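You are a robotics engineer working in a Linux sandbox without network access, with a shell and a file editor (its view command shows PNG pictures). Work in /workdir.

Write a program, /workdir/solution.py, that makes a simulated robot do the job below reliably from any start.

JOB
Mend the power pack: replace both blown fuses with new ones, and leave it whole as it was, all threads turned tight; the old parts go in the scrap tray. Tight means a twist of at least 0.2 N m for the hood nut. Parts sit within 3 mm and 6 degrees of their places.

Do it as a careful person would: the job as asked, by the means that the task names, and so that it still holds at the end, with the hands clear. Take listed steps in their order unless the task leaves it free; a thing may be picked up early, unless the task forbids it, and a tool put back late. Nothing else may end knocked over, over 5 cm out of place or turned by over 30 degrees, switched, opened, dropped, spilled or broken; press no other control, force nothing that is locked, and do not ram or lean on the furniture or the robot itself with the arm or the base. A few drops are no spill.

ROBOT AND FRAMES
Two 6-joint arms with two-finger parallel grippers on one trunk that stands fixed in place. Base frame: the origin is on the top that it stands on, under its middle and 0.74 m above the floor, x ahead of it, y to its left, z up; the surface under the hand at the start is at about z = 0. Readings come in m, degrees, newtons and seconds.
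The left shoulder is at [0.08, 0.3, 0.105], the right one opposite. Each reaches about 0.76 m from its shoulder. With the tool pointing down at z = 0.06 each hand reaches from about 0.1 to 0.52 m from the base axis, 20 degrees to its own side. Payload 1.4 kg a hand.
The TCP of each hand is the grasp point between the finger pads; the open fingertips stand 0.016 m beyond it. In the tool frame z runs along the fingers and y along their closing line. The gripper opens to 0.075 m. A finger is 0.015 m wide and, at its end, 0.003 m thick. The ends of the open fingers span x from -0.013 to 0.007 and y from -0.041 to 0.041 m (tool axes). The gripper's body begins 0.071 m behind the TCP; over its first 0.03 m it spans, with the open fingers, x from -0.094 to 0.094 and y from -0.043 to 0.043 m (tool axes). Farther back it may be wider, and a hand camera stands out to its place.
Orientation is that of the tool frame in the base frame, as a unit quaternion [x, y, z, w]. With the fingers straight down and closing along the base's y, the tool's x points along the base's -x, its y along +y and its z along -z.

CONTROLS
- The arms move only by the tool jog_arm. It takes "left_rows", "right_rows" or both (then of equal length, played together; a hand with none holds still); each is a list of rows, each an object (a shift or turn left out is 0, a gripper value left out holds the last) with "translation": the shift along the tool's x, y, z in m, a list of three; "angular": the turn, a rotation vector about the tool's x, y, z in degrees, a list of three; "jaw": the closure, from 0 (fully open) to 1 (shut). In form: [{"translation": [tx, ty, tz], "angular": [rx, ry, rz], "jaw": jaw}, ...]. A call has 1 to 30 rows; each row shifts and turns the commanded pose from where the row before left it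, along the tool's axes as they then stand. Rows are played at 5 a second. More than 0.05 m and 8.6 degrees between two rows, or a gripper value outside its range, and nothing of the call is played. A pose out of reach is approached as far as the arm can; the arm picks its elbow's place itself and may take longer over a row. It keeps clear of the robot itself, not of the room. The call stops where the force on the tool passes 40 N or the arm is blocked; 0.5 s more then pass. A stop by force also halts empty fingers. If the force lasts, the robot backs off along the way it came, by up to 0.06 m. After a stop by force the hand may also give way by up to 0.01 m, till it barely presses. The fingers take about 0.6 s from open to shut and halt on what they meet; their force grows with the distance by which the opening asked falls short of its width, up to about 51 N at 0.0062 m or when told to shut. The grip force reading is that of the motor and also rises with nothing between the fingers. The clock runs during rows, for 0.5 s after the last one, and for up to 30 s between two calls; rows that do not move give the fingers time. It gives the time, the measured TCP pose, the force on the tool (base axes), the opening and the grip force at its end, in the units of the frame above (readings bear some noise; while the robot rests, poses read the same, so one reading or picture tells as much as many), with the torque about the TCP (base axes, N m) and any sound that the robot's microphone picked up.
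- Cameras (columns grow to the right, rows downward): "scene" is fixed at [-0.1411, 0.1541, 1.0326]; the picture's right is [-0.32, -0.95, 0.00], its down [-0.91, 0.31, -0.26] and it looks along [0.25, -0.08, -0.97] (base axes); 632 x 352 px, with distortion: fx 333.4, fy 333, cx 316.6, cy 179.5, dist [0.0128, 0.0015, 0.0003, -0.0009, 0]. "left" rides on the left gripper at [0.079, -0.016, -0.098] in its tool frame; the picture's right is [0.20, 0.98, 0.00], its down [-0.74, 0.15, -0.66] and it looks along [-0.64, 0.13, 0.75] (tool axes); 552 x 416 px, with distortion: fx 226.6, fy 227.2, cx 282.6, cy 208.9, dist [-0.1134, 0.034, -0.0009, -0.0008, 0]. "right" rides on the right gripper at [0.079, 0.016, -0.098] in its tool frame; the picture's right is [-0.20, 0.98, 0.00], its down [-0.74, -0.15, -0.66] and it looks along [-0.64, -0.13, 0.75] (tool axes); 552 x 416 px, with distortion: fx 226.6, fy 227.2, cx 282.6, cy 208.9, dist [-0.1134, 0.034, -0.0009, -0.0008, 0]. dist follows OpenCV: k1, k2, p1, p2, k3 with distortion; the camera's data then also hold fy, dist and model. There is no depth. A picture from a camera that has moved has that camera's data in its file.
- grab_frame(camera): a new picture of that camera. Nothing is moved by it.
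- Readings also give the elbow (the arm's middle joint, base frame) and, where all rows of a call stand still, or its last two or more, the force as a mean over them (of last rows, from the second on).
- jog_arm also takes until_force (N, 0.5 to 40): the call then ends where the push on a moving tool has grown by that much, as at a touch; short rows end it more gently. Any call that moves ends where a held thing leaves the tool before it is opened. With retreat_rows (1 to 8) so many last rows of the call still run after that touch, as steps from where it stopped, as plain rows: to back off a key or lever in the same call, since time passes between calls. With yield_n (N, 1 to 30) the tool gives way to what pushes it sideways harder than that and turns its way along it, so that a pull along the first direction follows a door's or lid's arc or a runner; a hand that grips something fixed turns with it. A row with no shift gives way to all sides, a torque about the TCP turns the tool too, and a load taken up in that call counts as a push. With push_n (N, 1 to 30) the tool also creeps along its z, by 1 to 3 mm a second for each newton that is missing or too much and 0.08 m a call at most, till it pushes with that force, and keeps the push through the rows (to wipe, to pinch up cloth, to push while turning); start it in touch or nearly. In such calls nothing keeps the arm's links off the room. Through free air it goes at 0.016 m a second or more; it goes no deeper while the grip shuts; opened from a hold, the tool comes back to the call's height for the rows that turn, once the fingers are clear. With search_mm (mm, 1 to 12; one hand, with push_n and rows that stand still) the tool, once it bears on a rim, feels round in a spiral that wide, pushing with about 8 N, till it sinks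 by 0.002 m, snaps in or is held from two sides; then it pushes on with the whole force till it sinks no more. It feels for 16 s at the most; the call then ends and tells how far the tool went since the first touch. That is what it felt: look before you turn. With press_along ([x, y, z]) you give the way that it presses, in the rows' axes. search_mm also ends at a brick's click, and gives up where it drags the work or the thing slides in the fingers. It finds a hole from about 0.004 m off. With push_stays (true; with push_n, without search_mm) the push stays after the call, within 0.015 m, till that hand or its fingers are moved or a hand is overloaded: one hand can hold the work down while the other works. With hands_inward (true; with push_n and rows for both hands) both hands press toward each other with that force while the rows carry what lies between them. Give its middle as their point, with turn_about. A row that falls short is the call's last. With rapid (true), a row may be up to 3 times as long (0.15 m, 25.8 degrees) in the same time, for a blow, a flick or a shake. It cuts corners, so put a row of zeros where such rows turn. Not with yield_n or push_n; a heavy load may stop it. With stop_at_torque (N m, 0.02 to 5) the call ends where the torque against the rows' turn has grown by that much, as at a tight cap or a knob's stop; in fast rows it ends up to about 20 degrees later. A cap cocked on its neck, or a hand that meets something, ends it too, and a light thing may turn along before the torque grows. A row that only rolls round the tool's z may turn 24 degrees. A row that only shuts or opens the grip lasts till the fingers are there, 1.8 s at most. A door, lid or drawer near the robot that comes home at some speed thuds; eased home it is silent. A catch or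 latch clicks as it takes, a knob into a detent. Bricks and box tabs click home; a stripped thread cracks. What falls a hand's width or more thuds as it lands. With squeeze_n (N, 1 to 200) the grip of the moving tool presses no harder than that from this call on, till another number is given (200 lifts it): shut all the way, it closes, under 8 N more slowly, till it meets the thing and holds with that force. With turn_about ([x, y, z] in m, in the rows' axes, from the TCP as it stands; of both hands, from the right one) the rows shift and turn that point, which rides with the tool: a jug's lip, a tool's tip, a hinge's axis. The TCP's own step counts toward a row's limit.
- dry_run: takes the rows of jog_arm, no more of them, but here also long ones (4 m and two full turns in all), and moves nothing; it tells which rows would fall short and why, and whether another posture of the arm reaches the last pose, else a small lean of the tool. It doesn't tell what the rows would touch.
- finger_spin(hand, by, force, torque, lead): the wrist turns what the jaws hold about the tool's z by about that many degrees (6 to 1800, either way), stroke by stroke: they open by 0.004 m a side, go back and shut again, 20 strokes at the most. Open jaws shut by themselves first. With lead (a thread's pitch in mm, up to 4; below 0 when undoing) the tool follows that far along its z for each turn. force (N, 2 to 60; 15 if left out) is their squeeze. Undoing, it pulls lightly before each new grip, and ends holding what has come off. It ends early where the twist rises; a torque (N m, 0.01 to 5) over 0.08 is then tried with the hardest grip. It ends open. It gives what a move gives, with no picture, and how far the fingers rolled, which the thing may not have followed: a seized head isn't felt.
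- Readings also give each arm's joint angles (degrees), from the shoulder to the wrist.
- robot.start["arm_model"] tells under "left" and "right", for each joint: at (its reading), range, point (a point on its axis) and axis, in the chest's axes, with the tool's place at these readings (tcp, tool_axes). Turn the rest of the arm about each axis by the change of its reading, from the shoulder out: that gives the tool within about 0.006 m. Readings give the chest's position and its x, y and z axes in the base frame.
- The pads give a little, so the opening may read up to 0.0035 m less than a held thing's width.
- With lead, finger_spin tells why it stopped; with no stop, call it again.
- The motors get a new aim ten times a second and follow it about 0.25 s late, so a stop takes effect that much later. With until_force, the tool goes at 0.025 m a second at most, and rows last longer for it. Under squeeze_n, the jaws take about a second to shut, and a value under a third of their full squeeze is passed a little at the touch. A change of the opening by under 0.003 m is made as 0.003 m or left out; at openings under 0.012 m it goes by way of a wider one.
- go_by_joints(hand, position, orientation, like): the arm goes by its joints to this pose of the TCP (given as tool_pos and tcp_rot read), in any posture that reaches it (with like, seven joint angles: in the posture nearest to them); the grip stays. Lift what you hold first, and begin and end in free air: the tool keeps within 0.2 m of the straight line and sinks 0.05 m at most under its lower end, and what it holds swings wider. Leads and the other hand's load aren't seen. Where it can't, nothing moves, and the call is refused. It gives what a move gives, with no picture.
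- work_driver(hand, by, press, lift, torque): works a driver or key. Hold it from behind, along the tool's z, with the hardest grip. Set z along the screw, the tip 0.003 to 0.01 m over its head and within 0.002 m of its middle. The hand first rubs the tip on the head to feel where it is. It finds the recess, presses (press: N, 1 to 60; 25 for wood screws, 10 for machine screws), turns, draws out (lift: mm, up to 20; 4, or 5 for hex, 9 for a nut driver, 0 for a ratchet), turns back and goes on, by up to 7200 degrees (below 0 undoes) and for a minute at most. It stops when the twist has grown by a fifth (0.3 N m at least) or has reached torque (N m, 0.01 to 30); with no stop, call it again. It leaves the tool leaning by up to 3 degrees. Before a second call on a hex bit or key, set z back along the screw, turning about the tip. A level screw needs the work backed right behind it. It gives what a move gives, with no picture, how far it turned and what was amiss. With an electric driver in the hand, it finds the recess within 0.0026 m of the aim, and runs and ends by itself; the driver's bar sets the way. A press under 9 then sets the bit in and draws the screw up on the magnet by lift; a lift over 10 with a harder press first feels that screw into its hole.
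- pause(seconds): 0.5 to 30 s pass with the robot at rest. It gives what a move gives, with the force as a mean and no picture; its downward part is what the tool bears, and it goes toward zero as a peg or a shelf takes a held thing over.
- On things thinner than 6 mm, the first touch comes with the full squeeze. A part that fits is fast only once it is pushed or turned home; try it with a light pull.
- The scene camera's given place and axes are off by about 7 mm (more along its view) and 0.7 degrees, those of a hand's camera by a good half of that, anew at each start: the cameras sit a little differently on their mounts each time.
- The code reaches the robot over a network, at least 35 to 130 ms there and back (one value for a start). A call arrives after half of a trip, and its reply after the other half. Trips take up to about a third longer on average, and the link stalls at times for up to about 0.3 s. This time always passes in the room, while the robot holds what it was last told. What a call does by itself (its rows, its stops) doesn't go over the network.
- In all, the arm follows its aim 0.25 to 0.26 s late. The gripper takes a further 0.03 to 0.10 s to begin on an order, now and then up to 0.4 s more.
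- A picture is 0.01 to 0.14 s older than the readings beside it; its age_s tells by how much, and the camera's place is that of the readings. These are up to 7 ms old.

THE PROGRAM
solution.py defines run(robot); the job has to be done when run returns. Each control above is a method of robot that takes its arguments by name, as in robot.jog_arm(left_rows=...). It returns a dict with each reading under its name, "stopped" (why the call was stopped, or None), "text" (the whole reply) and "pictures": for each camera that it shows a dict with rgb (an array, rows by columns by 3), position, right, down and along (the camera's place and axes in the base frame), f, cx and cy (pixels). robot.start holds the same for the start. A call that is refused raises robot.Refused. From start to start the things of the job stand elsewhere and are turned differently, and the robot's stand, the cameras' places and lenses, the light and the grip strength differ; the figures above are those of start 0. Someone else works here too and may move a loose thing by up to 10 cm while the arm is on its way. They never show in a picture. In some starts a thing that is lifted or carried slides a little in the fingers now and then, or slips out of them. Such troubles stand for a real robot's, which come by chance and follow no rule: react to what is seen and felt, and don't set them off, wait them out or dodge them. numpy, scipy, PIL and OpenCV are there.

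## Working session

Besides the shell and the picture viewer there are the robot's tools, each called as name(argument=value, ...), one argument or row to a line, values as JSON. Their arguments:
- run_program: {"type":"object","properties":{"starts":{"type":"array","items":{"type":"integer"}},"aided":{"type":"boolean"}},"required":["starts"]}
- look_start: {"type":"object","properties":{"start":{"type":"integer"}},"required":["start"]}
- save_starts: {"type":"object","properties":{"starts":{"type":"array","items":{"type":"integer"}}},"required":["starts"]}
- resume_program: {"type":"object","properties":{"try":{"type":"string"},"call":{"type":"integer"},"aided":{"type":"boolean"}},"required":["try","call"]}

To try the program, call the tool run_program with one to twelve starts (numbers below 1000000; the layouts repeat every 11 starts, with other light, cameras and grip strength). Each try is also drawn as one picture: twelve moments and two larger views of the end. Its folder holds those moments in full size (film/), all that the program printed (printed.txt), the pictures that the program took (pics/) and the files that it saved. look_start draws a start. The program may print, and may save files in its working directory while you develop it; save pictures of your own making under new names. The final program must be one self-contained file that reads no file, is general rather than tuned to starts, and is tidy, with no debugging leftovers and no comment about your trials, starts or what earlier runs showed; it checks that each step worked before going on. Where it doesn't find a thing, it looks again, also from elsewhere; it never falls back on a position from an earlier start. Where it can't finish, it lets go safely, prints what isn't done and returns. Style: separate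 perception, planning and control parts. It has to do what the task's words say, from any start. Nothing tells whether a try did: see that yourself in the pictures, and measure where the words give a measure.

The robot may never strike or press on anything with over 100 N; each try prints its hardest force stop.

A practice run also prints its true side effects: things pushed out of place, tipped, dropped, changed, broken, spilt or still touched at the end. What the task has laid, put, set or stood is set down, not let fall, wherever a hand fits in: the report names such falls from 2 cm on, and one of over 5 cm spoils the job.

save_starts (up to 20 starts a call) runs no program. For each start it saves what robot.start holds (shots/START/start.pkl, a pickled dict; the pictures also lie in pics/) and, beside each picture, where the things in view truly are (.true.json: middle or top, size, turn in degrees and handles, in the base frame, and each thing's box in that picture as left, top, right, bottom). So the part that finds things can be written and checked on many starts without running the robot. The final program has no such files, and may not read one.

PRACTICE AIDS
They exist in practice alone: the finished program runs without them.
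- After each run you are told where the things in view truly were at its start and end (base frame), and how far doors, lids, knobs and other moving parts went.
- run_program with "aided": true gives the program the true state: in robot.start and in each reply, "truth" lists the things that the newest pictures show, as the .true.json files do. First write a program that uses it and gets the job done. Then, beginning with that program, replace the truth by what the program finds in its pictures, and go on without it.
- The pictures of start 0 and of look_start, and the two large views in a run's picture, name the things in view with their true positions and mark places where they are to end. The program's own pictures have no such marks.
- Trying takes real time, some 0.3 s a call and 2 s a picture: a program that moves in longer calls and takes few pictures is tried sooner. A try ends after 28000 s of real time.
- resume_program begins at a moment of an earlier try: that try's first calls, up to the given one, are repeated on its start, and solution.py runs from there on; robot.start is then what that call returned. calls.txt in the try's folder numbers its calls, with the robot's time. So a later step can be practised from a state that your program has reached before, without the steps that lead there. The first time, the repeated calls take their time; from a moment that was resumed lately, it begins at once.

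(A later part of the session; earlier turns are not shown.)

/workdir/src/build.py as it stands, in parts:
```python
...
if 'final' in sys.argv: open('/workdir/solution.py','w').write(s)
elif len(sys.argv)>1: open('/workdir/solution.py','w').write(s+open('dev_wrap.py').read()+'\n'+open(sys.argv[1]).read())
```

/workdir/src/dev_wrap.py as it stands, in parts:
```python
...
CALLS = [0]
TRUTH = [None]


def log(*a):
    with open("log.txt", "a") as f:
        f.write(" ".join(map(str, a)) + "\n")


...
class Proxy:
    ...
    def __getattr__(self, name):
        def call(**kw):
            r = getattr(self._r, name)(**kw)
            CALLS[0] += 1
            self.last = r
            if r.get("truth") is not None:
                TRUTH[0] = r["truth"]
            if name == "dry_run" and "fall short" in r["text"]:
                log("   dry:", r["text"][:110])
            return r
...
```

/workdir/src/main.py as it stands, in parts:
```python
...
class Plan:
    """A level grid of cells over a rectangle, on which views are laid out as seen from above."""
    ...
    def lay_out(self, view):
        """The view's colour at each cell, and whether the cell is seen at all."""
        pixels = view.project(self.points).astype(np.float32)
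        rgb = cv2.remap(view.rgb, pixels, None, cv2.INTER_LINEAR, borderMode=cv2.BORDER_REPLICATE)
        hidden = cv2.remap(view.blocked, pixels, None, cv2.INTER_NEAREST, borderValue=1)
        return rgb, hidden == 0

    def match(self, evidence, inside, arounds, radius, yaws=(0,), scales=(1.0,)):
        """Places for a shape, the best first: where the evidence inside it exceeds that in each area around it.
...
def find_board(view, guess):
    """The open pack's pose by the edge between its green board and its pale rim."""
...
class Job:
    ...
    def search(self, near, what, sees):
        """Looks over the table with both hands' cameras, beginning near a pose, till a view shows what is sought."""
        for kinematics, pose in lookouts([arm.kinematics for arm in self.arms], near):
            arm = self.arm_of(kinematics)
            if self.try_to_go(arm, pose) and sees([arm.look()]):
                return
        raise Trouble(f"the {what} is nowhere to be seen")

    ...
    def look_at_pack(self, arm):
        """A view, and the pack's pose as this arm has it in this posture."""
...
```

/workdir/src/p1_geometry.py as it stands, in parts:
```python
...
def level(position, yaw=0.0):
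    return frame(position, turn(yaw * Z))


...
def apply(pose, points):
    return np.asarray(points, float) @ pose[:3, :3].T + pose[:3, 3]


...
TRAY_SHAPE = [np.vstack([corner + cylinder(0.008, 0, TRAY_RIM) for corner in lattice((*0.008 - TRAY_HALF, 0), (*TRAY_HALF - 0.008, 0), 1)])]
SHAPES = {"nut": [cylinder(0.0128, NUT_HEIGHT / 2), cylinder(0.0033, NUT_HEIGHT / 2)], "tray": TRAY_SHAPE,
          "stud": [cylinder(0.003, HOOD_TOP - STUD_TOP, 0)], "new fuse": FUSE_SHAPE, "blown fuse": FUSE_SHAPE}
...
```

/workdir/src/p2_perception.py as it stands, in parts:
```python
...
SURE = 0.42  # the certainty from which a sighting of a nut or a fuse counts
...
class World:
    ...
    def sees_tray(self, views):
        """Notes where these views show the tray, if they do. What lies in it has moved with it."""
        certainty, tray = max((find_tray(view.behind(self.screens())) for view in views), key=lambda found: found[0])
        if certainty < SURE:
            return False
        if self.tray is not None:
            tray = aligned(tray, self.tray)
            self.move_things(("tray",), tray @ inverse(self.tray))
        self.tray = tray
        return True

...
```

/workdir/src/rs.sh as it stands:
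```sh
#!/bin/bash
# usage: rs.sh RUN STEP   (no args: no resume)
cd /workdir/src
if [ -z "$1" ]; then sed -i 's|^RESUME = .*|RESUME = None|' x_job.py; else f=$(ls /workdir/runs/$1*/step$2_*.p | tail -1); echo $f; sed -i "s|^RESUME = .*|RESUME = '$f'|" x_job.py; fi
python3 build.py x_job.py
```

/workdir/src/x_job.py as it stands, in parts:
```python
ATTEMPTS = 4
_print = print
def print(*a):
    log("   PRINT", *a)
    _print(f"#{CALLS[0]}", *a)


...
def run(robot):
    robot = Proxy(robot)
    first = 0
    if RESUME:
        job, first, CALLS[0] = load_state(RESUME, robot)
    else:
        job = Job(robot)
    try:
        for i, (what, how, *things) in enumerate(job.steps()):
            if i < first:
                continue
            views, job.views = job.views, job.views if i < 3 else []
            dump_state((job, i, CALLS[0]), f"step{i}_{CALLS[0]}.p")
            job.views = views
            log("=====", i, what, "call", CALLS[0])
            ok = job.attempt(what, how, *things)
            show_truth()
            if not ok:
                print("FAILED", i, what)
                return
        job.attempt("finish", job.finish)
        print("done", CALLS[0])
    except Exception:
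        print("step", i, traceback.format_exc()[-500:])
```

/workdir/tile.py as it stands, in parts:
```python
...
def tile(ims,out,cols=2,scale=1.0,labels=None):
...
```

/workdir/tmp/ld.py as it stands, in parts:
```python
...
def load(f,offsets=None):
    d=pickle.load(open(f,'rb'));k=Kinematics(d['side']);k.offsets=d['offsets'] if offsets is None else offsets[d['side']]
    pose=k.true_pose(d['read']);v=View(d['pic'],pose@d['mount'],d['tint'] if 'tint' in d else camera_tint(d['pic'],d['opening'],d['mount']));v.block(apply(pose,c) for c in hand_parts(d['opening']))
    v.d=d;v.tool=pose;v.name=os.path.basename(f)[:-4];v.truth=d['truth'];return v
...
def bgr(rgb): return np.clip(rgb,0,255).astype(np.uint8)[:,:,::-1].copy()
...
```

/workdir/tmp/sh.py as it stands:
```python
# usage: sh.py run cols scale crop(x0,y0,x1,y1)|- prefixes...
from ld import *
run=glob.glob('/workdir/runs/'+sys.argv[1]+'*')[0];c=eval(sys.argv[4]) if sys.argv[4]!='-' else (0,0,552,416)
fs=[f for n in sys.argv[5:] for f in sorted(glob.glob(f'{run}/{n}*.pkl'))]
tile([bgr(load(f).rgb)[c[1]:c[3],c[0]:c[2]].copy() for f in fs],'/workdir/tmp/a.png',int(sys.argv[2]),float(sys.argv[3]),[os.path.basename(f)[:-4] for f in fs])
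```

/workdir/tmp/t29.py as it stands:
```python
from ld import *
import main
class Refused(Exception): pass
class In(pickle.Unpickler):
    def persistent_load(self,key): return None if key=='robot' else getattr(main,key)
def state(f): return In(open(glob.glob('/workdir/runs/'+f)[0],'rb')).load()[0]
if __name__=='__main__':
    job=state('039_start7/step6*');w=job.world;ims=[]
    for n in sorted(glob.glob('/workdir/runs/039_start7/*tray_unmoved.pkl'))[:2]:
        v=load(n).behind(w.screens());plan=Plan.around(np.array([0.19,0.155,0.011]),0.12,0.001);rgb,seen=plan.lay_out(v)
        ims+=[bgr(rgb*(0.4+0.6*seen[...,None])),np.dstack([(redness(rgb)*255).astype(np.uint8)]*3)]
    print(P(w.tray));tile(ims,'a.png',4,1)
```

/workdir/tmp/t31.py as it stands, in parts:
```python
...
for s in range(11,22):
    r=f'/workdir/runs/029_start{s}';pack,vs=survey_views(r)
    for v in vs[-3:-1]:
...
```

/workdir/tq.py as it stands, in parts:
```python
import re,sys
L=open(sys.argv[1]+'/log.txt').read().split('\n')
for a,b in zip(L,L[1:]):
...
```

```bash
cd /workdir/src && sed -i 's/cylinder(0.0128, NUT_HEIGHT \/ 2), cylinder(0.0033, NUT_HEIGHT \/ 2)/cylinder(0.0127, NUT_HEIGHT \/ 2), cylinder(0.003, NUT_HEIGHT \/ 2)/' p1_geometry.py && python3 - <<'E'
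q=open('p2_perception.py').read()
q=q.replace("        if certainty < SURE:\n            return False\n        if self.tray","        if certainty < 0.5:\n            return False\n        if self.tray")
open('p2_perception.py','w').write(q)
d=open('dev_wrap.py').read()
d=d.replace('''            CALLS[0] += 1
''','''            CALLS[0] += 1
            if CALLS[0] > STEP_START[0] + 170:
                raise RuntimeError("too many calls in this step")
''').replace("TRUTH = [None]","TRUTH = [None]\nSTEP_START = [0]")
open('dev_wrap.py','w').write(d)
x=open('x_job.py').read()
x=x.replace("ATTEMPTS = 4","ATTEMPTS = 3").replace('''            log("=====", i''','''            STEP_START[0] = CALLS[0]
            log("=====", i''').replace("traceback.format_exc()[-500:]","traceback.format_exc()[-300:]")
open('x_job.py','w').write(x)
E
./rs.sh
```

```text
(no output)
```

run_program(
  starts=[0,1,2,3,4,5,7,8,9,10],
  aided=true,
)

```text
start 0: the program ran to its end; ended at 617 s after 415 calls; force stops 0; side effects: pp fuse1 is still touched; picture: runs/040_start0/film.png
truly, at the start (base frame, m): power pack hood middle [0.135, -0.06, 0.082], turned -90.0 degrees; new fuse middle [0.0, 0.119, 0.005], turned -70.0 degrees; new fuse middle [0.125, -0.19, 0.005], turned 124.0 degrees; hood nut middle [0.135, 0.012, 0.097], turned -90.0 degrees; hood nut middle [0.135, -0.132, 0.097], turned -90.0 degrees; scrap tray top [0.19, 0.155, 0.004], turned -90.0 degrees; scrap tray middle [0.19, 0.155, 0.011], turned -90.0 degrees; power pack leaflet middle [0.43, -0.016, 0.133], turned -107.0 degrees; nail brush middle [0.46, 0.62, 0.137], turned -10.0 degrees; power pack chassis middle [0.135, -0.06, 0.051], turned -90.0 degrees; safety goggles middle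 [0.3, 0.66, 0.157], turned -75.0 degrees; fuse rest middle [0.065, 0.145, 0.011], turned -90.0 degrees; cross screwdriver middle [0.62, 0.64, 0.135], turned -70.0 degrees
truly, at the end (base frame, m): power pack hood middle [0.24, -0.439, 0.036], turned 180.0 degrees; orange relay middle [0.169, -0.09, 0.067], turned -90.0 degrees; new fuse middle [0.0, 0.119, 0.005], turned -70.0 degrees; new fuse middle [-0.02, -0.125, 0.006], turned 0.0 degrees; hood nut middle [0.28, 0.319, 0.007], turned 9.0 degrees; hood nut middle [0.264, -0.302, 0.007], turned -45.0 degrees; blown fuse middle [0.189, 0.181, 0.009], turned -90.0 degrees; blown fuse middle [0.193, 0.133, 0.009], turned 0.0 degrees; scrap tray top [0.19, 0.155, 0.004], turned -90.0 degrees; power pack chassis middle [0.135, -0.06, 0.051], turned -90.0 degrees; scrap tray middle [0.19, 0.155, 0.011], turned -90.0 degrees; fuse rest middle [0.065, 0.145, 0.011], turned -90.0 degrees; safety goggles middle [0.3, 0.66, 0.157], turned -75.0 degrees; nail brush middle [0.46, 0.62, 0.137], turned -10.0 degrees; power pack leaflet middle [0.43, -0.016, 0.133], turned -107.0 degrees
#345 Trying to fit the first new fuse: the fuse doesn't go into its clips.
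#408 Trying to fit the first new fuse: the fuse has slid in the fingers.
#415 step 8     return _play(self, aims, opening, **options)
  File "solution.py", line 1208, in play
    reply = self.robot.jog_arm(**{f"{self.side}_rows": rows}, **options)
  File "solution.py", line 1978, in call
    raise RuntimeError("too many calls in this step")
RuntimeError: too many calls in this step

start 1: the program ran to its end; ended at 626 s after 428 calls; force stops 0; side effects: pp fuse1 is still touched; picture: runs/040_start1/film.png
truly, at the start (base frame, m): power pack hood middle [0.135, -0.06, 0.082], turned -90.0 degrees; new fuse middle [0.013, 0.094, 0.015], turned 46.0 degrees; new fuse middle [0.114, 0.076, 0.005], turned -61.0 degrees; hood nut middle [0.135, 0.012, 0.097], turned -90.0 degrees; hood nut middle [0.135, -0.132, 0.097], turned -90.0 degrees; scrap tray top [0.19, 0.155, 0.004], turned -90.0 degrees; scrap tray middle [0.19, 0.155, 0.011], turned -90.0 degrees; nail brush middle [0.46, 0.62, 0.137], turned -10.0 degrees; power pack leaflet middle [0.4, -0.181, 0.133], turned -105.0 degrees; safety goggles middle [0.3, 0.66, 0.157], turned -75.0 degrees; cross screwdriver middle [0.62, 0.64, 0.135], turned -70.0 degrees; power pack chassis middle [0.135, -0.06, 0.051], turned -90.0 degrees; fuse rest middle [0.025, 0.108, 0.011], turned -120.0 degrees
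truly, at the end (base frame, m): power pack hood middle [0.208, -0.458, 0.036], turned 149.0 degrees; orange relay middle [0.169, -0.09, 0.067], turned -90.0 degrees; new fuse middle [0.013, 0.094, 0.015], turned 46.0 degrees; new fuse middle [0.106, -0.086, 0.073], turned -90.0 degrees; hood nut middle [0.26, 0.335, 0.007], turned 4.0 degrees; blown fuse middle [0.191, 0.182, 0.009], turned -90.0 degrees; blown fuse middle [0.19, 0.135, 0.009], turned 0.0 degrees; scrap tray top [0.19, 0.158, 0.004], turned -90.0 degrees; power pack chassis middle [0.135, -0.06, 0.051], turned -90.0 degrees; fuse rest middle [0.025, 0.108, 0.011], turned -120.0 degrees; scrap tray middle [0.19, 0.158, 0.011], turned -90.0 degrees; power pack leaflet middle [0.402, -0.181, 0.133], turned -104.0 degrees; safety goggles middle [0.3, 0.66, 0.157], turned -75.0 degrees; nail brush middle [0.46, 0.62, 0.137], turned -10.0 degrees
#240 Trying to put the second blown fuse in the tray: the fingers didn't shut on the blown fuse.
#264 Trying to put the second blown fuse in the tray: the fingers didn't shut on the blown fuse.
#316 Trying to fit the first new fuse: the fuse has slid in the fingers.
#380 Trying to fit the first new fuse: the fuse has slid in the fingers.
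#428 Trying to fit the first new fuse: the fuse has slid in the fingers.
#428 FAILED 8 fit the first new fuse

start 2: the program ran to its end; ended at 620 s after 346 calls; force stops 0; side effects: none; picture: runs/040_start2/film.png
truly, at the start (base frame, m): power pack hood middle [0.135, -0.06, 0.082], turned -90.0 degrees; new fuse middle [0.126, 0.053, 0.005], turned 0.0 degrees; new fuse middle [0.265, -0.063, 0.005], turned -125.0 degrees; hood nut middle [0.135, 0.012, 0.097], turned -90.0 degrees; hood nut middle [0.135, -0.132, 0.097], turned -90.0 degrees; scrap tray top [0.19, 0.155, 0.004], turned -90.0 degrees; power pack leaflet middle [0.451, -0.097, 0.133], turned -89.0 degrees; scrap tray middle [0.19, 0.155, 0.011], turned -90.0 degrees; power pack chassis middle [0.135, -0.06, 0.051], turned -90.0 degrees; nail brush middle [0.46, 0.62, 0.137], turned -10.0 degrees; safety goggles middle [0.3, 0.66, 0.157], turned -75.0 degrees; fuse rest middle [0.065, 0.145, 0.011], turned -90.0 degrees; cross screwdriver middle [0.62, 0.64, 0.135], turned -70.0 degrees
truly, at the end (base frame, m): power pack hood middle [0.274, -0.401, 0.036], turned 149.0 degrees; new fuse middle [0.126, 0.053, 0.005], turned 0.0 degrees; new fuse middle [0.265, -0.063, 0.005], turned -125.0 degrees; hood nut middle [0.288, 0.314, 0.007], turned 11.0 degrees; hood nut middle [0.258, -0.222, 0.007], turned -55.0 degrees; blown fuse middle [0.189, 0.179, 0.009], turned -90.0 degrees; blown fuse middle [0.191, 0.131, 0.009], turned 0.0 degrees; power pack chassis middle [0.134, -0.06, 0.051], turned -91.0 degrees; fuse rest middle [0.065, 0.145, 0.011], turned -90.0 degrees; scrap tray middle [0.19, 0.155, 0.011], turned -90.0 degrees; safety goggles middle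 [0.3, 0.66, 0.157], turned -75.0 degrees; nail brush middle [0.46, 0.62, 0.137], turned -10.0 degrees; power pack leaflet middle [0.451, -0.097, 0.133], turned -89.0 degrees
#278 Trying to fit the first new fuse: the new fuse isn't where it was seen.
#304 Trying to fit the first new fuse: the new fuse isn't where it was seen.
#346 Trying to fit the first new fuse: the new fuse isn't where it was seen.
#346 FAILED 8 fit the first new fuse

start 3: the program ran to its end; ended at 448 s after 283 calls; force stops 0; side effects: pp blown1 is still touched; picture: runs/040_start3/film.png
truly, at the start (base frame, m): power pack hood middle [0.135, -0.06, 0.082], turned -90.0 degrees; new fuse middle [0.245, -0.027, 0.005], turned -121.0 degrees; new fuse middle [-0.022, 0.178, 0.005], turned -136.0 degrees; hood nut middle [0.135, 0.012, 0.097], turned -90.0 degrees; hood nut middle [0.135, -0.132, 0.097], turned -90.0 degrees; scrap tray top [0.19, 0.155, 0.004], turned -90.0 degrees; power pack leaflet middle [0.449, -0.09, 0.133], turned -85.0 degrees; scrap tray middle [0.19, 0.155, 0.011], turned -90.0 degrees; power pack chassis middle [0.135, -0.06, 0.051], turned -90.0 degrees; nail brush middle [0.46, 0.62, 0.137], turned -10.0 degrees; fuse rest middle [0.065, 0.145, 0.011], turned -90.0 degrees; cross screwdriver middle [0.62, 0.64, 0.135], turned -70.0 degrees
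truly, at the end (base frame, m): power pack hood middle [0.267, -0.398, 0.036], turned 120.0 degrees; orange relay middle [0.169, -0.09, 0.067], turned -90.0 degrees; new fuse middle [0.245, -0.027, 0.005], turned -121.0 degrees; new fuse middle [-0.022, 0.178, 0.005], turned -136.0 degrees; hood nut middle [0.263, 0.337, 0.007], turned 8.0 degrees; hood nut middle [0.247, -0.221, 0.007], turned -15.0 degrees; blown fuse middle [0.19, 0.181, 0.009], turned -90.0 degrees; blown fuse middle [0.107, -0.088, 0.061], turned -90.0 degrees; scrap tray top [0.19, 0.155, 0.004], turned -90.0 degrees; power pack chassis middle [0.135, -0.06, 0.051], turned -90.0 degrees; fuse rest middle [0.065, 0.145, 0.011], turned -90.0 degrees; scrap tray middle [0.19, 0.155, 0.011], turned -90.0 degrees; power pack leaflet middle [0.449, -0.09, 0.133], turned -85.0 degrees
#234 Trying to put the second blown fuse in the tray: the fingers didn't shut on the blown fuse.
#257 Trying to put the second blown fuse in the tray: the fingers didn't shut on the blown fuse.
#283 Trying to put the second blown fuse in the tray: the fingers didn't shut on the blown fuse.
#283 FAILED 7 put the second blown fuse in the tray

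start 4: the program ran to its end; ended at 512 s after 309 calls; force stops 0; side effects: none; picture: runs/040_start4/film.png
truly, at the start (base frame, m): power pack hood middle [0.135, -0.06, 0.082], turned -90.0 degrees; new fuse middle [0.218, 0.065, 0.005], turned -172.0 degrees; new fuse middle [0.039, -0.117, 0.005], turned -156.0 degrees; hood nut middle [0.135, 0.012, 0.097], turned -90.0 degrees; hood nut middle [0.135, -0.132, 0.097], turned -90.0 degrees; scrap tray top [0.19, 0.155, 0.004], turned -90.0 degrees; scrap tray middle [0.19, 0.155, 0.011], turned -90.0 degrees; nail brush middle [0.46, 0.62, 0.137], turned -10.0 degrees; power pack leaflet middle [0.411, -0.056, 0.133], turned -98.0 degrees; fuse rest middle [0.065, 0.145, 0.011], turned -90.0 degrees; safety goggles middle [0.3, 0.66, 0.157], turned -75.0 degrees; cross screwdriver middle [0.62, 0.64, 0.135], turned -70.0 degrees; power pack chassis middle [0.135, -0.06, 0.051], turned -90.0 degrees
truly, at the end (base frame, m): power pack hood middle [0.246, -0.468, 0.036], turned -179.0 degrees; orange relay middle [0.169, -0.09, 0.067], turned -90.0 degrees; new fuse middle [0.218, 0.065, 0.005], turned -172.0 degrees; new fuse middle [0.039, -0.117, 0.005], turned -156.0 degrees; hood nut middle [0.257, 0.322, 0.007], turned -46.0 degrees; hood nut middle [0.27, -0.352, 0.007], turned -116.0 degrees; blown fuse middle [0.192, 0.179, 0.009], turned 0.0 degrees; blown fuse middle [0.193, 0.135, 0.009], turned 1.0 degrees; scrap tray top [0.19, 0.155, 0.004], turned -90.0 degrees; scrap tray middle [0.19, 0.155, 0.011], turned -90.0 degrees; power pack chassis middle [0.135, -0.06, 0.051], turned -90.0 degrees; fuse rest middle [0.065, 0.145, 0.011], turned -90.0 degrees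; power pack leaflet middle [0.414, -0.057, 0.133], turned -97.0 degrees
#261 Trying to fit the first new fuse: the new fuse isn't where it was seen.
#285 Trying to fit the first new fuse: the new fuse isn't where it was seen.
#309 Trying to fit the first new fuse: the new fuse isn't where it was seen.
#309 FAILED 8 fit the first new fuse

start 5: the program ran to its end; ended at 827 s after 582 calls; force stops 0; side effects: pp nut1 is still touched; picture: runs/040_start5/film.png
truly, at the start (base frame, m): power pack hood middle [0.135, -0.06, 0.082], turned -90.0 degrees; new fuse middle [0.105, 0.092, 0.005], turned 162.0 degrees; new fuse middle [-0.012, 0.201, 0.005], turned 103.0 degrees; hood nut middle [0.135, 0.012, 0.097], turned -90.0 degrees; hood nut middle [0.135, -0.132, 0.097], turned -90.0 degrees; scrap tray top [0.19, 0.155, 0.004], turned -90.0 degrees; power pack leaflet middle [0.433, -0.06, 0.133], turned -75.0 degrees; scrap tray middle [0.19, 0.155, 0.011], turned -90.0 degrees; power pack chassis middle [0.135, -0.06, 0.051], turned -90.0 degrees; nail brush middle [0.46, 0.62, 0.137], turned -10.0 degrees; safety goggles middle [0.3, 0.66, 0.157], turned -75.0 degrees; fuse rest middle [0.065, 0.145, 0.011], turned -90.0 degrees; cross screwdriver middle [0.62, 0.64, 0.135], turned -70.0 degrees
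truly, at the end (base frame, m): power pack hood middle [0.135, -0.059, 0.082], turned -90.0 degrees; hood nut middle [0.135, 0.012, 0.097], turned -63.0 degrees; hood nut middle [0.134, -0.13, 0.115], turned 51.0 degrees; blown fuse middle [0.189, 0.184, 0.009], turned -90.0 degrees; blown fuse middle [0.191, 0.133, 0.009], turned 0.0 degrees; scrap tray top [0.19, 0.155, 0.004], turned -90.0 degrees; power pack chassis middle [0.135, -0.06, 0.051], turned -90.0 degrees; scrap tray middle [0.19, 0.155, 0.011], turned -90.0 degrees; power pack leaflet middle [0.434, -0.063, 0.133], turned -75.0 degrees; fuse rest middle [0.065, 0.145, 0.011], turned -90.0 degrees; safety goggles middle [0.3, 0.66, 0.157], turned -75.0 degrees; nail brush middle [0.46, 0.62, 0.137], turned -10.0 degrees
#307 Trying to fit the first new fuse: the fuse doesn't go into its clips.
#340 Trying to fit the first new fuse: the fuse has slid in the fingers.
#582 step 12 88, 1.13, 0.02)))
                    ~~~~^^^^^^^^^^^^^^^^^^^^^^^^^^^^^^^^^^^^^^^^^^^^^^^^^^^^^^^^^^^^^^^^^^^^^^^^^^^^^^^^^^^^^^^^^^^^^^^^^^
  File "solution.py", line 354, in match
    chosen[scores > best] = index
    ~~~~~~^^^^^^^^^^^^^^^
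OverflowError: Python integer 256 out of bounds for uint8

start 7: the program ran to its end; ended at 672 s after 444 calls; force stops 0; side effects: pp nut1 is still touched; picture: runs/040_start7/film.png
truly, at the start (base frame, m): power pack hood middle [0.135, -0.06, 0.082], turned -90.0 degrees; new fuse middle [0.255, -0.035, 0.005], turned 23.0 degrees; new fuse middle [0.092, 0.106, 0.005], turned 86.0 degrees; hood nut middle [0.135, 0.012, 0.097], turned -90.0 degrees; hood nut middle [0.135, -0.132, 0.097], turned -90.0 degrees; scrap tray top [0.19, 0.155, 0.004], turned -90.0 degrees; power pack leaflet middle [0.428, -0.133, 0.133], turned -81.0 degrees; scrap tray middle [0.19, 0.155, 0.011], turned -90.0 degrees; power pack chassis middle [0.135, -0.06, 0.051], turned -90.0 degrees; nail brush middle [0.46, 0.62, 0.137], turned -10.0 degrees; safety goggles middle [0.3, 0.66, 0.157], turned -75.0 degrees; fuse rest middle [0.056, 0.157, 0.011], turned -88.0 degrees; cross screwdriver middle [0.62, 0.64, 0.135], turned -70.0 degrees
truly, at the end (base frame, m): power pack hood middle [0.135, -0.06, 0.082], turned -90.0 degrees; hood nut middle [0.135, 0.012, 0.097], turned -57.0 degrees; hood nut middle [0.134, -0.13, 0.131], turned 53.0 degrees; blown fuse middle [0.193, 0.184, 0.009], turned -90.0 degrees; blown fuse middle [0.192, 0.134, 0.009], turned 0.0 degrees; scrap tray top [0.193, 0.155, 0.004], turned -91.0 degrees; power pack chassis middle [0.135, -0.06, 0.051], turned -90.0 degrees; scrap tray middle [0.193, 0.155, 0.011], turned -91.0 degrees; power pack leaflet middle [0.428, -0.133, 0.133], turned -81.0 degrees; safety goggles middle [0.3, 0.66, 0.157], turned -75.0 degrees; fuse rest middle [0.056, 0.157, 0.011],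 turned -88.0 degrees; nail brush middle [0.46, 0.62, 0.137], turned -10.0 degrees
#444 step 12 88, 1.13, 0.02)))
                    ~~~~^^^^^^^^^^^^^^^^^^^^^^^^^^^^^^^^^^^^^^^^^^^^^^^^^^^^^^^^^^^^^^^^^^^^^^^^^^^^^^^^^^^^^^^^^^^^^^^^^^
  File "solution.py", line 354, in match
    chosen[scores > best] = index
    ~~~~~~^^^^^^^^^^^^^^^
OverflowError: Python integer 256 out of bounds for uint8

start 8: the program ran to its end; ended at 549 s after 359 calls; force stops 0; side effects: pp fuse0 is still touched; picture: runs/040_start8/film.png
truly, at the start (base frame, m): power pack hood middle [0.135, -0.06, 0.082], turned -90.0 degrees; new fuse middle [0.249, -0.067, 0.005], turned 140.0 degrees; new fuse middle [-0.037, 0.131, 0.005], turned -71.0 degrees; hood nut middle [0.135, 0.012, 0.097], turned -90.0 degrees; hood nut middle [0.135, -0.132, 0.097], turned -90.0 degrees; scrap tray top [0.19, 0.155, 0.004], turned -90.0 degrees; scrap tray middle [0.19, 0.155, 0.011], turned -90.0 degrees; power pack leaflet middle [0.427, -0.035, 0.133], turned -89.0 degrees; power pack chassis middle [0.135, -0.06, 0.051], turned -90.0 degrees; nail brush middle [0.46, 0.62, 0.137], turned -10.0 degrees; fuse rest middle [0.065, 0.145, 0.011], turned -90.0 degrees; cross screwdriver middle [0.62, 0.64, 0.135], turned -70.0 degrees
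truly, at the end (base frame, m): power pack hood middle [0.273, -0.393, 0.036], turned -179.0 degrees; orange relay middle [0.169, -0.09, 0.067], turned -90.0 degrees; new fuse middle [0.106, -0.085, 0.073], turned -90.0 degrees; new fuse middle [-0.037, 0.131, 0.005], turned -71.0 degrees; hood nut middle [0.287, 0.322, 0.007], turned -47.0 degrees; blown fuse middle [0.188, 0.185, 0.009], turned -90.0 degrees; blown fuse middle [0.193, 0.137, 0.009], turned 0.0 degrees; scrap tray top [0.19, 0.159, 0.004], turned -90.0 degrees; power pack chassis middle [0.135, -0.06, 0.051], turned -90.0 degrees; fuse rest middle [0.065, 0.145, 0.011], turned -90.0 degrees; scrap tray middle [0.19, 0.159, 0.011], turned -90.0 degrees; power pack leaflet middle [0.427, -0.035, 0.133], turned -89.0 degrees; nail brush middle [0.46, 0.62, 0.137], turned -10.0 degrees
#276 Trying to fit the first new fuse: the fuse has slid in the fingers.
#312 Trying to fit the first new fuse: the fuse has slid in the fingers.
#359 Trying to fit the first new fuse: the fuse has slid in the fingers.
#359 FAILED 8 fit the first new fuse

start 9: the program ran to its end; ended at 546 s after 333 calls; force stops 0; side effects: pp fuse1 is still touched; picture: runs/040_start9/film.png
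truly, at the start (base frame, m): power pack hood middle [0.135, -0.06, 0.082], turned -90.0 degrees; new fuse middle [-0.024, 0.161, 0.005], turned 96.0 degrees; new fuse middle [-0.045, 0.121, 0.005], turned -61.0 degrees; hood nut middle [0.135, 0.012, 0.097], turned -90.0 degrees; hood nut middle [0.135, -0.132, 0.097], turned -90.0 degrees; scrap tray top [0.19, 0.155, 0.004], turned -90.0 degrees; power pack leaflet middle [0.416, -0.146, 0.133], turned -85.0 degrees; scrap tray middle [0.19, 0.155, 0.011], turned -90.0 degrees; power pack chassis middle [0.135, -0.06, 0.051], turned -90.0 degrees; nail brush middle [0.46, 0.62, 0.137], turned -10.0 degrees; fuse rest middle [0.063, 0.155, 0.011], turned -86.0 degrees; safety goggles middle [0.3, 0.66, 0.157], turned -75.0 degrees; cross screwdriver middle [0.62, 0.64, 0.135], turned -70.0 degrees
truly, at the end (base frame, m): power pack hood middle [0.215, -0.418, 0.036], turned 89.0 degrees; new fuse middle [-0.04, 0.103, 0.107], turned 30.0 degrees; hood nut middle [0.313, 0.314, 0.007], turned 6.0 degrees; hood nut middle [0.236, -0.22, 0.007], turned -16.0 degrees; blown fuse middle [0.193, 0.131, 0.009], turned 0.0 degrees; scrap tray top [0.19, 0.155, 0.004], turned -90.0 degrees; fuse rest middle [0.063, 0.155, 0.011], turned -86.0 degrees; power pack chassis middle [0.135, -0.06, 0.051], turned -90.0 degrees; scrap tray middle [0.19, 0.155, 0.011], turned -90.0 degrees; power pack leaflet middle [0.416, -0.146, 0.133], turned -85.0 degrees
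#327 Trying to fit the second new fuse: the left hand finds no way to the pack.
#330 Trying to fit the second new fuse: the left hand finds no way to the pack.
#333 Trying to fit the second new fuse: the left hand finds no way to the pack.
#333 FAILED 9 fit the second new fuse

start 10: the program ran to its end; ended at 781 s after 502 calls; force stops 0; side effects: pp nut1 is still touched; picture: runs/040_start10/film.png
truly, at the start (base frame, m): power pack hood middle [0.135, -0.06, 0.082], turned -90.0 degrees; new fuse middle [0.09, 0.081, 0.005], turned 167.0 degrees; new fuse middle [-0.034, 0.08, 0.005], turned -161.0 degrees; hood nut middle [0.135, 0.012, 0.097], turned -90.0 degrees; hood nut middle [0.135, -0.132, 0.097], turned -90.0 degrees; scrap tray top [0.19, 0.155, 0.004], turned -90.0 degrees; power pack leaflet middle [0.375, -0.04, 0.133], turned -93.0 degrees; scrap tray middle [0.19, 0.155, 0.011], turned -90.0 degrees; nail brush middle [0.46, 0.62, 0.137], turned -10.0 degrees; power pack chassis middle [0.135, -0.06, 0.051], turned -90.0 degrees; safety goggles middle [0.3, 0.66, 0.157], turned -75.0 degrees; cross screwdriver middle [0.62, 0.64, 0.135], turned -70.0 degrees; fuse rest middle [-0.006, 0.159, 0.011], turned -104.0 degrees
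truly, at the end (base frame, m): power pack hood middle [0.133, -0.06, 0.082], turned -90.0 degrees; hood nut middle [0.135, 0.012, 0.097], turned -64.0 degrees; hood nut middle [0.131, -0.131, 0.132], turned 67.0 degrees; blown fuse middle [0.19, 0.187, 0.009], turned -91.0 degrees; blown fuse middle [0.192, 0.137, 0.009], turned 0.0 degrees; scrap tray top [0.19, 0.16, 0.004], turned -90.0 degrees; power pack chassis middle [0.134, -0.06, 0.051], turned -90.0 degrees; scrap tray middle [0.19, 0.16, 0.011], turned -90.0 degrees; power pack leaflet middle [0.375, -0.04, 0.133], turned -93.0 degrees; safety goggles middle [0.3, 0.66, 0.157], turned -75.0 degrees; nail brush middle [0.46, 0.62, 0.137], turned -10.0 degrees; fuse rest middle [-0.006, 0.159, 0.011], turned -104.0 degrees
#270 Trying to fit the first new fuse: the fuse has slid in the fingers.
#502 step 12 88, 1.13, 0.02)))
                    ~~~~^^^^^^^^^^^^^^^^^^^^^^^^^^^^^^^^^^^^^^^^^^^^^^^^^^^^^^^^^^^^^^^^^^^^^^^^^^^^^^^^^^^^^^^^^^^^^^^^^^
  File "solution.py", line 354, in match
    chosen[scores > best] = index
    ~~~~~~^^^^^^^^^^^^^^^
OverflowError: Python integer 256 out of bounds for uint8
```

```bash
cd /workdir/runs; cat > ../tmp/lg.py <<'E'
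# usage: lg.py RUN_start from to [exclude-regex]
import sys,re,glob
f=glob.glob('/workdir/runs/'+sys.argv[1].replace(':','_start')+'/log.txt')[0];a,b=int(sys.argv[2]),int(sys.argv[3]);n=0
ex=sys.argv[4] if len(sys.argv)>4 else 'settle<|dry:|look \d|TRUTH|slide_of'
for l in open(f):
    m=re.match(r'#(\d+)|   look (\d+)',l)
    if m: n=int(m.group(1) or m.group(2))
    if a<=n<=b and not re.search(ex,l):
        l=re.sub(r'stopped in row.*?: (.{22}).*',r'STOP \1',l.rstrip());l=re.sub(r' \d+\.\d\ds$','',l)
        l=l.replace('press<move<','mv<').replace('go<try_to_go<','go<').replace('press<','').replace('<insert_fuse','').replace(' | yaw',' y').replace(' tilt ',' t').replace('   ',' ')
        print(l[:150])
E
sed -i "s/else 'settle/else r'settle/" ../tmp/lg.py; python3 ../tmp/lg.py 040:3 222 236; python3 ../tmp/lg.py 040:1 228 241 | tail -6
```

```text
 find_board -> None
 find_board -> None
#224 l mv<look_at_pack 2 (101.8 -85.0 101.1 y-91 t0.2) lag -0.7 -0.1 1.0 / -0.1 Fz -1.9 Tz 0.03 w20.7 g0
 find_board -> None
 find_board -> None
#226 l mv<look_at_pack 2 (122.0 -85.3 102.0 y-91 t0.4) lag -0.2 0.3 -0.8 / -0.0 Fz 0.0 Tz 0.01 w20.7 g0
 find_board -> (129.8 -56.4 1.4 y -90.7 t0.4)
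#228 l mv<pull 7 (110.5 -84.6 83.6 y-91 t1.7) lag -9.4 0.8 -10.2 / -0.2 Fz 6.6 Tz -0.01 w20.7 g0
#234 l grip<pull<pull_fuse 1 (97.2 -84.2 81.0 y-91 t0.8) lag 8.0 1.3 -1.2 / 0.2 Fz 17.5 Tz -0.12 w0.0 g40
 PRINT Trying to put the second blown fuse in the tray: the fingers didn't shut on the blown fuse.
#235 l stop_pressing<get_clear<attempt 1 (97.1 -84.3 81.0 y-91 t0.5) lag 0.1 0.1 0.0 / 0.0 Fz 17.7 Tz -0.02 w0.0 g40
#236 l release<get_clear<attempt 1 (101.2 -84.4 81.4 y-91 t1.8) lag -4.0 0.1 -0.2 / 0.1 Fz 16.6 Tz -0.03 w11.5 g0
#232 l mv<look_at_pack 2 (134.1 -84.9 100.1 y-89 t0.0) lag 1.2 -0.9 -0.0 / -0.2 Fz -0.2 Tz -0.01 w20.8 g0
 find_board -> (142.1 -58.3 0.6 y -89.3 t0.1)
#234 l mv<pull 7 (123.8 -83.3 83.1 y-89 t1.5) lag -9.3 -2.4 -10.2 / -0.1 Fz 6.7 Tz -0.05 w20.5 g0
#240 l grip<pull<pull_fuse 1 (110.2 -84.1 80.6 y-90 t0.2) lag 8.7 -1.6 -1.3 / 0.4 Fz 17.1 Tz -0.04 w0.0 g45
 PRINT Trying to put the second blown fuse in the tray: the fingers didn't shut on the blown fuse.
#241 l stop_pressing<get_clear<attempt 1 (109.9 -84.1 80.7 y-90 t0.3) lag 0.3 0.0 -0.1 / -0.2 Fz 19.2 Tz -0.05 w0.0 g45
```

```bash
cd /workdir/tmp; python3 - <<'E'
import glob,re,collections
for s in (0,1,2,3,4,5,7,8,9,10):
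    L=open(f'/workdir/runs/040_start{s}/log.txt').read().split('\n');out=[]
    for i,l in enumerate(L):
        if l.startswith('   look') and 'find_board -> None' in L[i+1]: out.append(l.split()[1][:5])
    print(s,out)
E
python3 sh.py 040_start3 3 0.72 - 220 223 227
```

```text
0 ['224_l', '230_l']
1 ['222_l', '229_l', '231_l', '253_l', '255_l', '277_l', '279_l']
2 ['230_l']
3 ['218_l', '223_l', '225_l', '244_l', '246_l', '248_l', '264_l', '272_l', '274_l']
4 []
5 []
7 ['228_l', '298_r', '300_r', '302_r', '316_r']
8 ['230_l']
9 []
10 ['225_l', '366_l']
```

View /workdir/tmp/a.png

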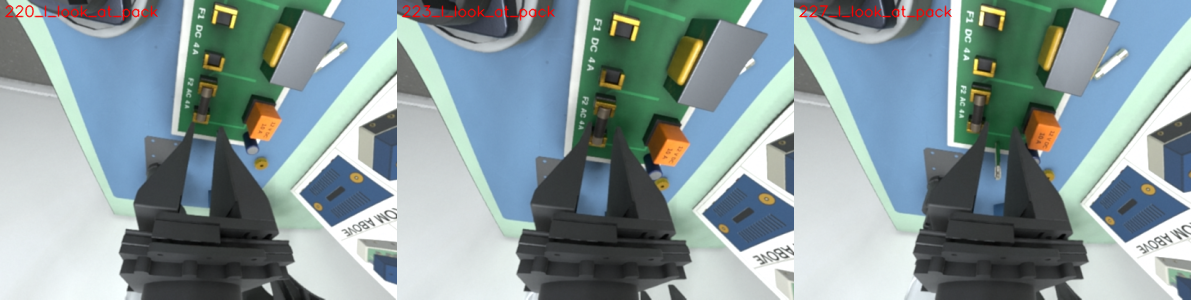

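```bash
cd /workdir/tmp; cat > t32.py <<'E'
from t29 import *
# views of the empty board: inspect views (right arm) at step 10 are with fuses; use those right after both were pulled
sel=[]
for s in (0,1,5,7,8,9,10,2,4):
    for f in sorted(glob.glob(f'/workdir/runs/040_start{s}/*look_at_pack.pkl')):
        n=int(os.path.basename(f)[:3])
        if 190<n<420: sel.append((s,f))
H=[0.061,0.063,0.065,0.067]
acc={h:[] for h in H};cnt=0;good=[]
for s,f in sel:
    v=load(f);L=open(f'/workdir/runs/040_start{s}/log.txt').read()
    import re
    m=re.search(v.name+r'\n   find_board -> \((\S+) (\S+) (\S+) \| yaw (\S+)',L)
    if not m: continue
    g=level((float(m[1])/1e3,float(m[2])/1e3,0),float(m[4]));pk=find_board(v,g)
    if pk is None: continue
    good.append((f,pk))
    for h in H:
        plan=Plan((-0.06,-0.045),(0.06,-0.011),h,0.0002);plan.points=apply(pk,plan.points);rgb,seen=plan.lay_out(v)
        acc[h].append(np.ma.array(rgb,mask=np.dstack([~seen]*3)).astype(np.float32))
pickle.dump(good,open('boardviews.p','wb'));print(len(good))
ims=[]
for h in H:
    a=np.ma.array(acc[h][::2]);ims.append(bgr(a.mean(0).filled(0)*1.3))
tile(ims,'a.png',1,1.6,[str(h) for h in H])
E
python3 t32.py
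```

```text
116
```

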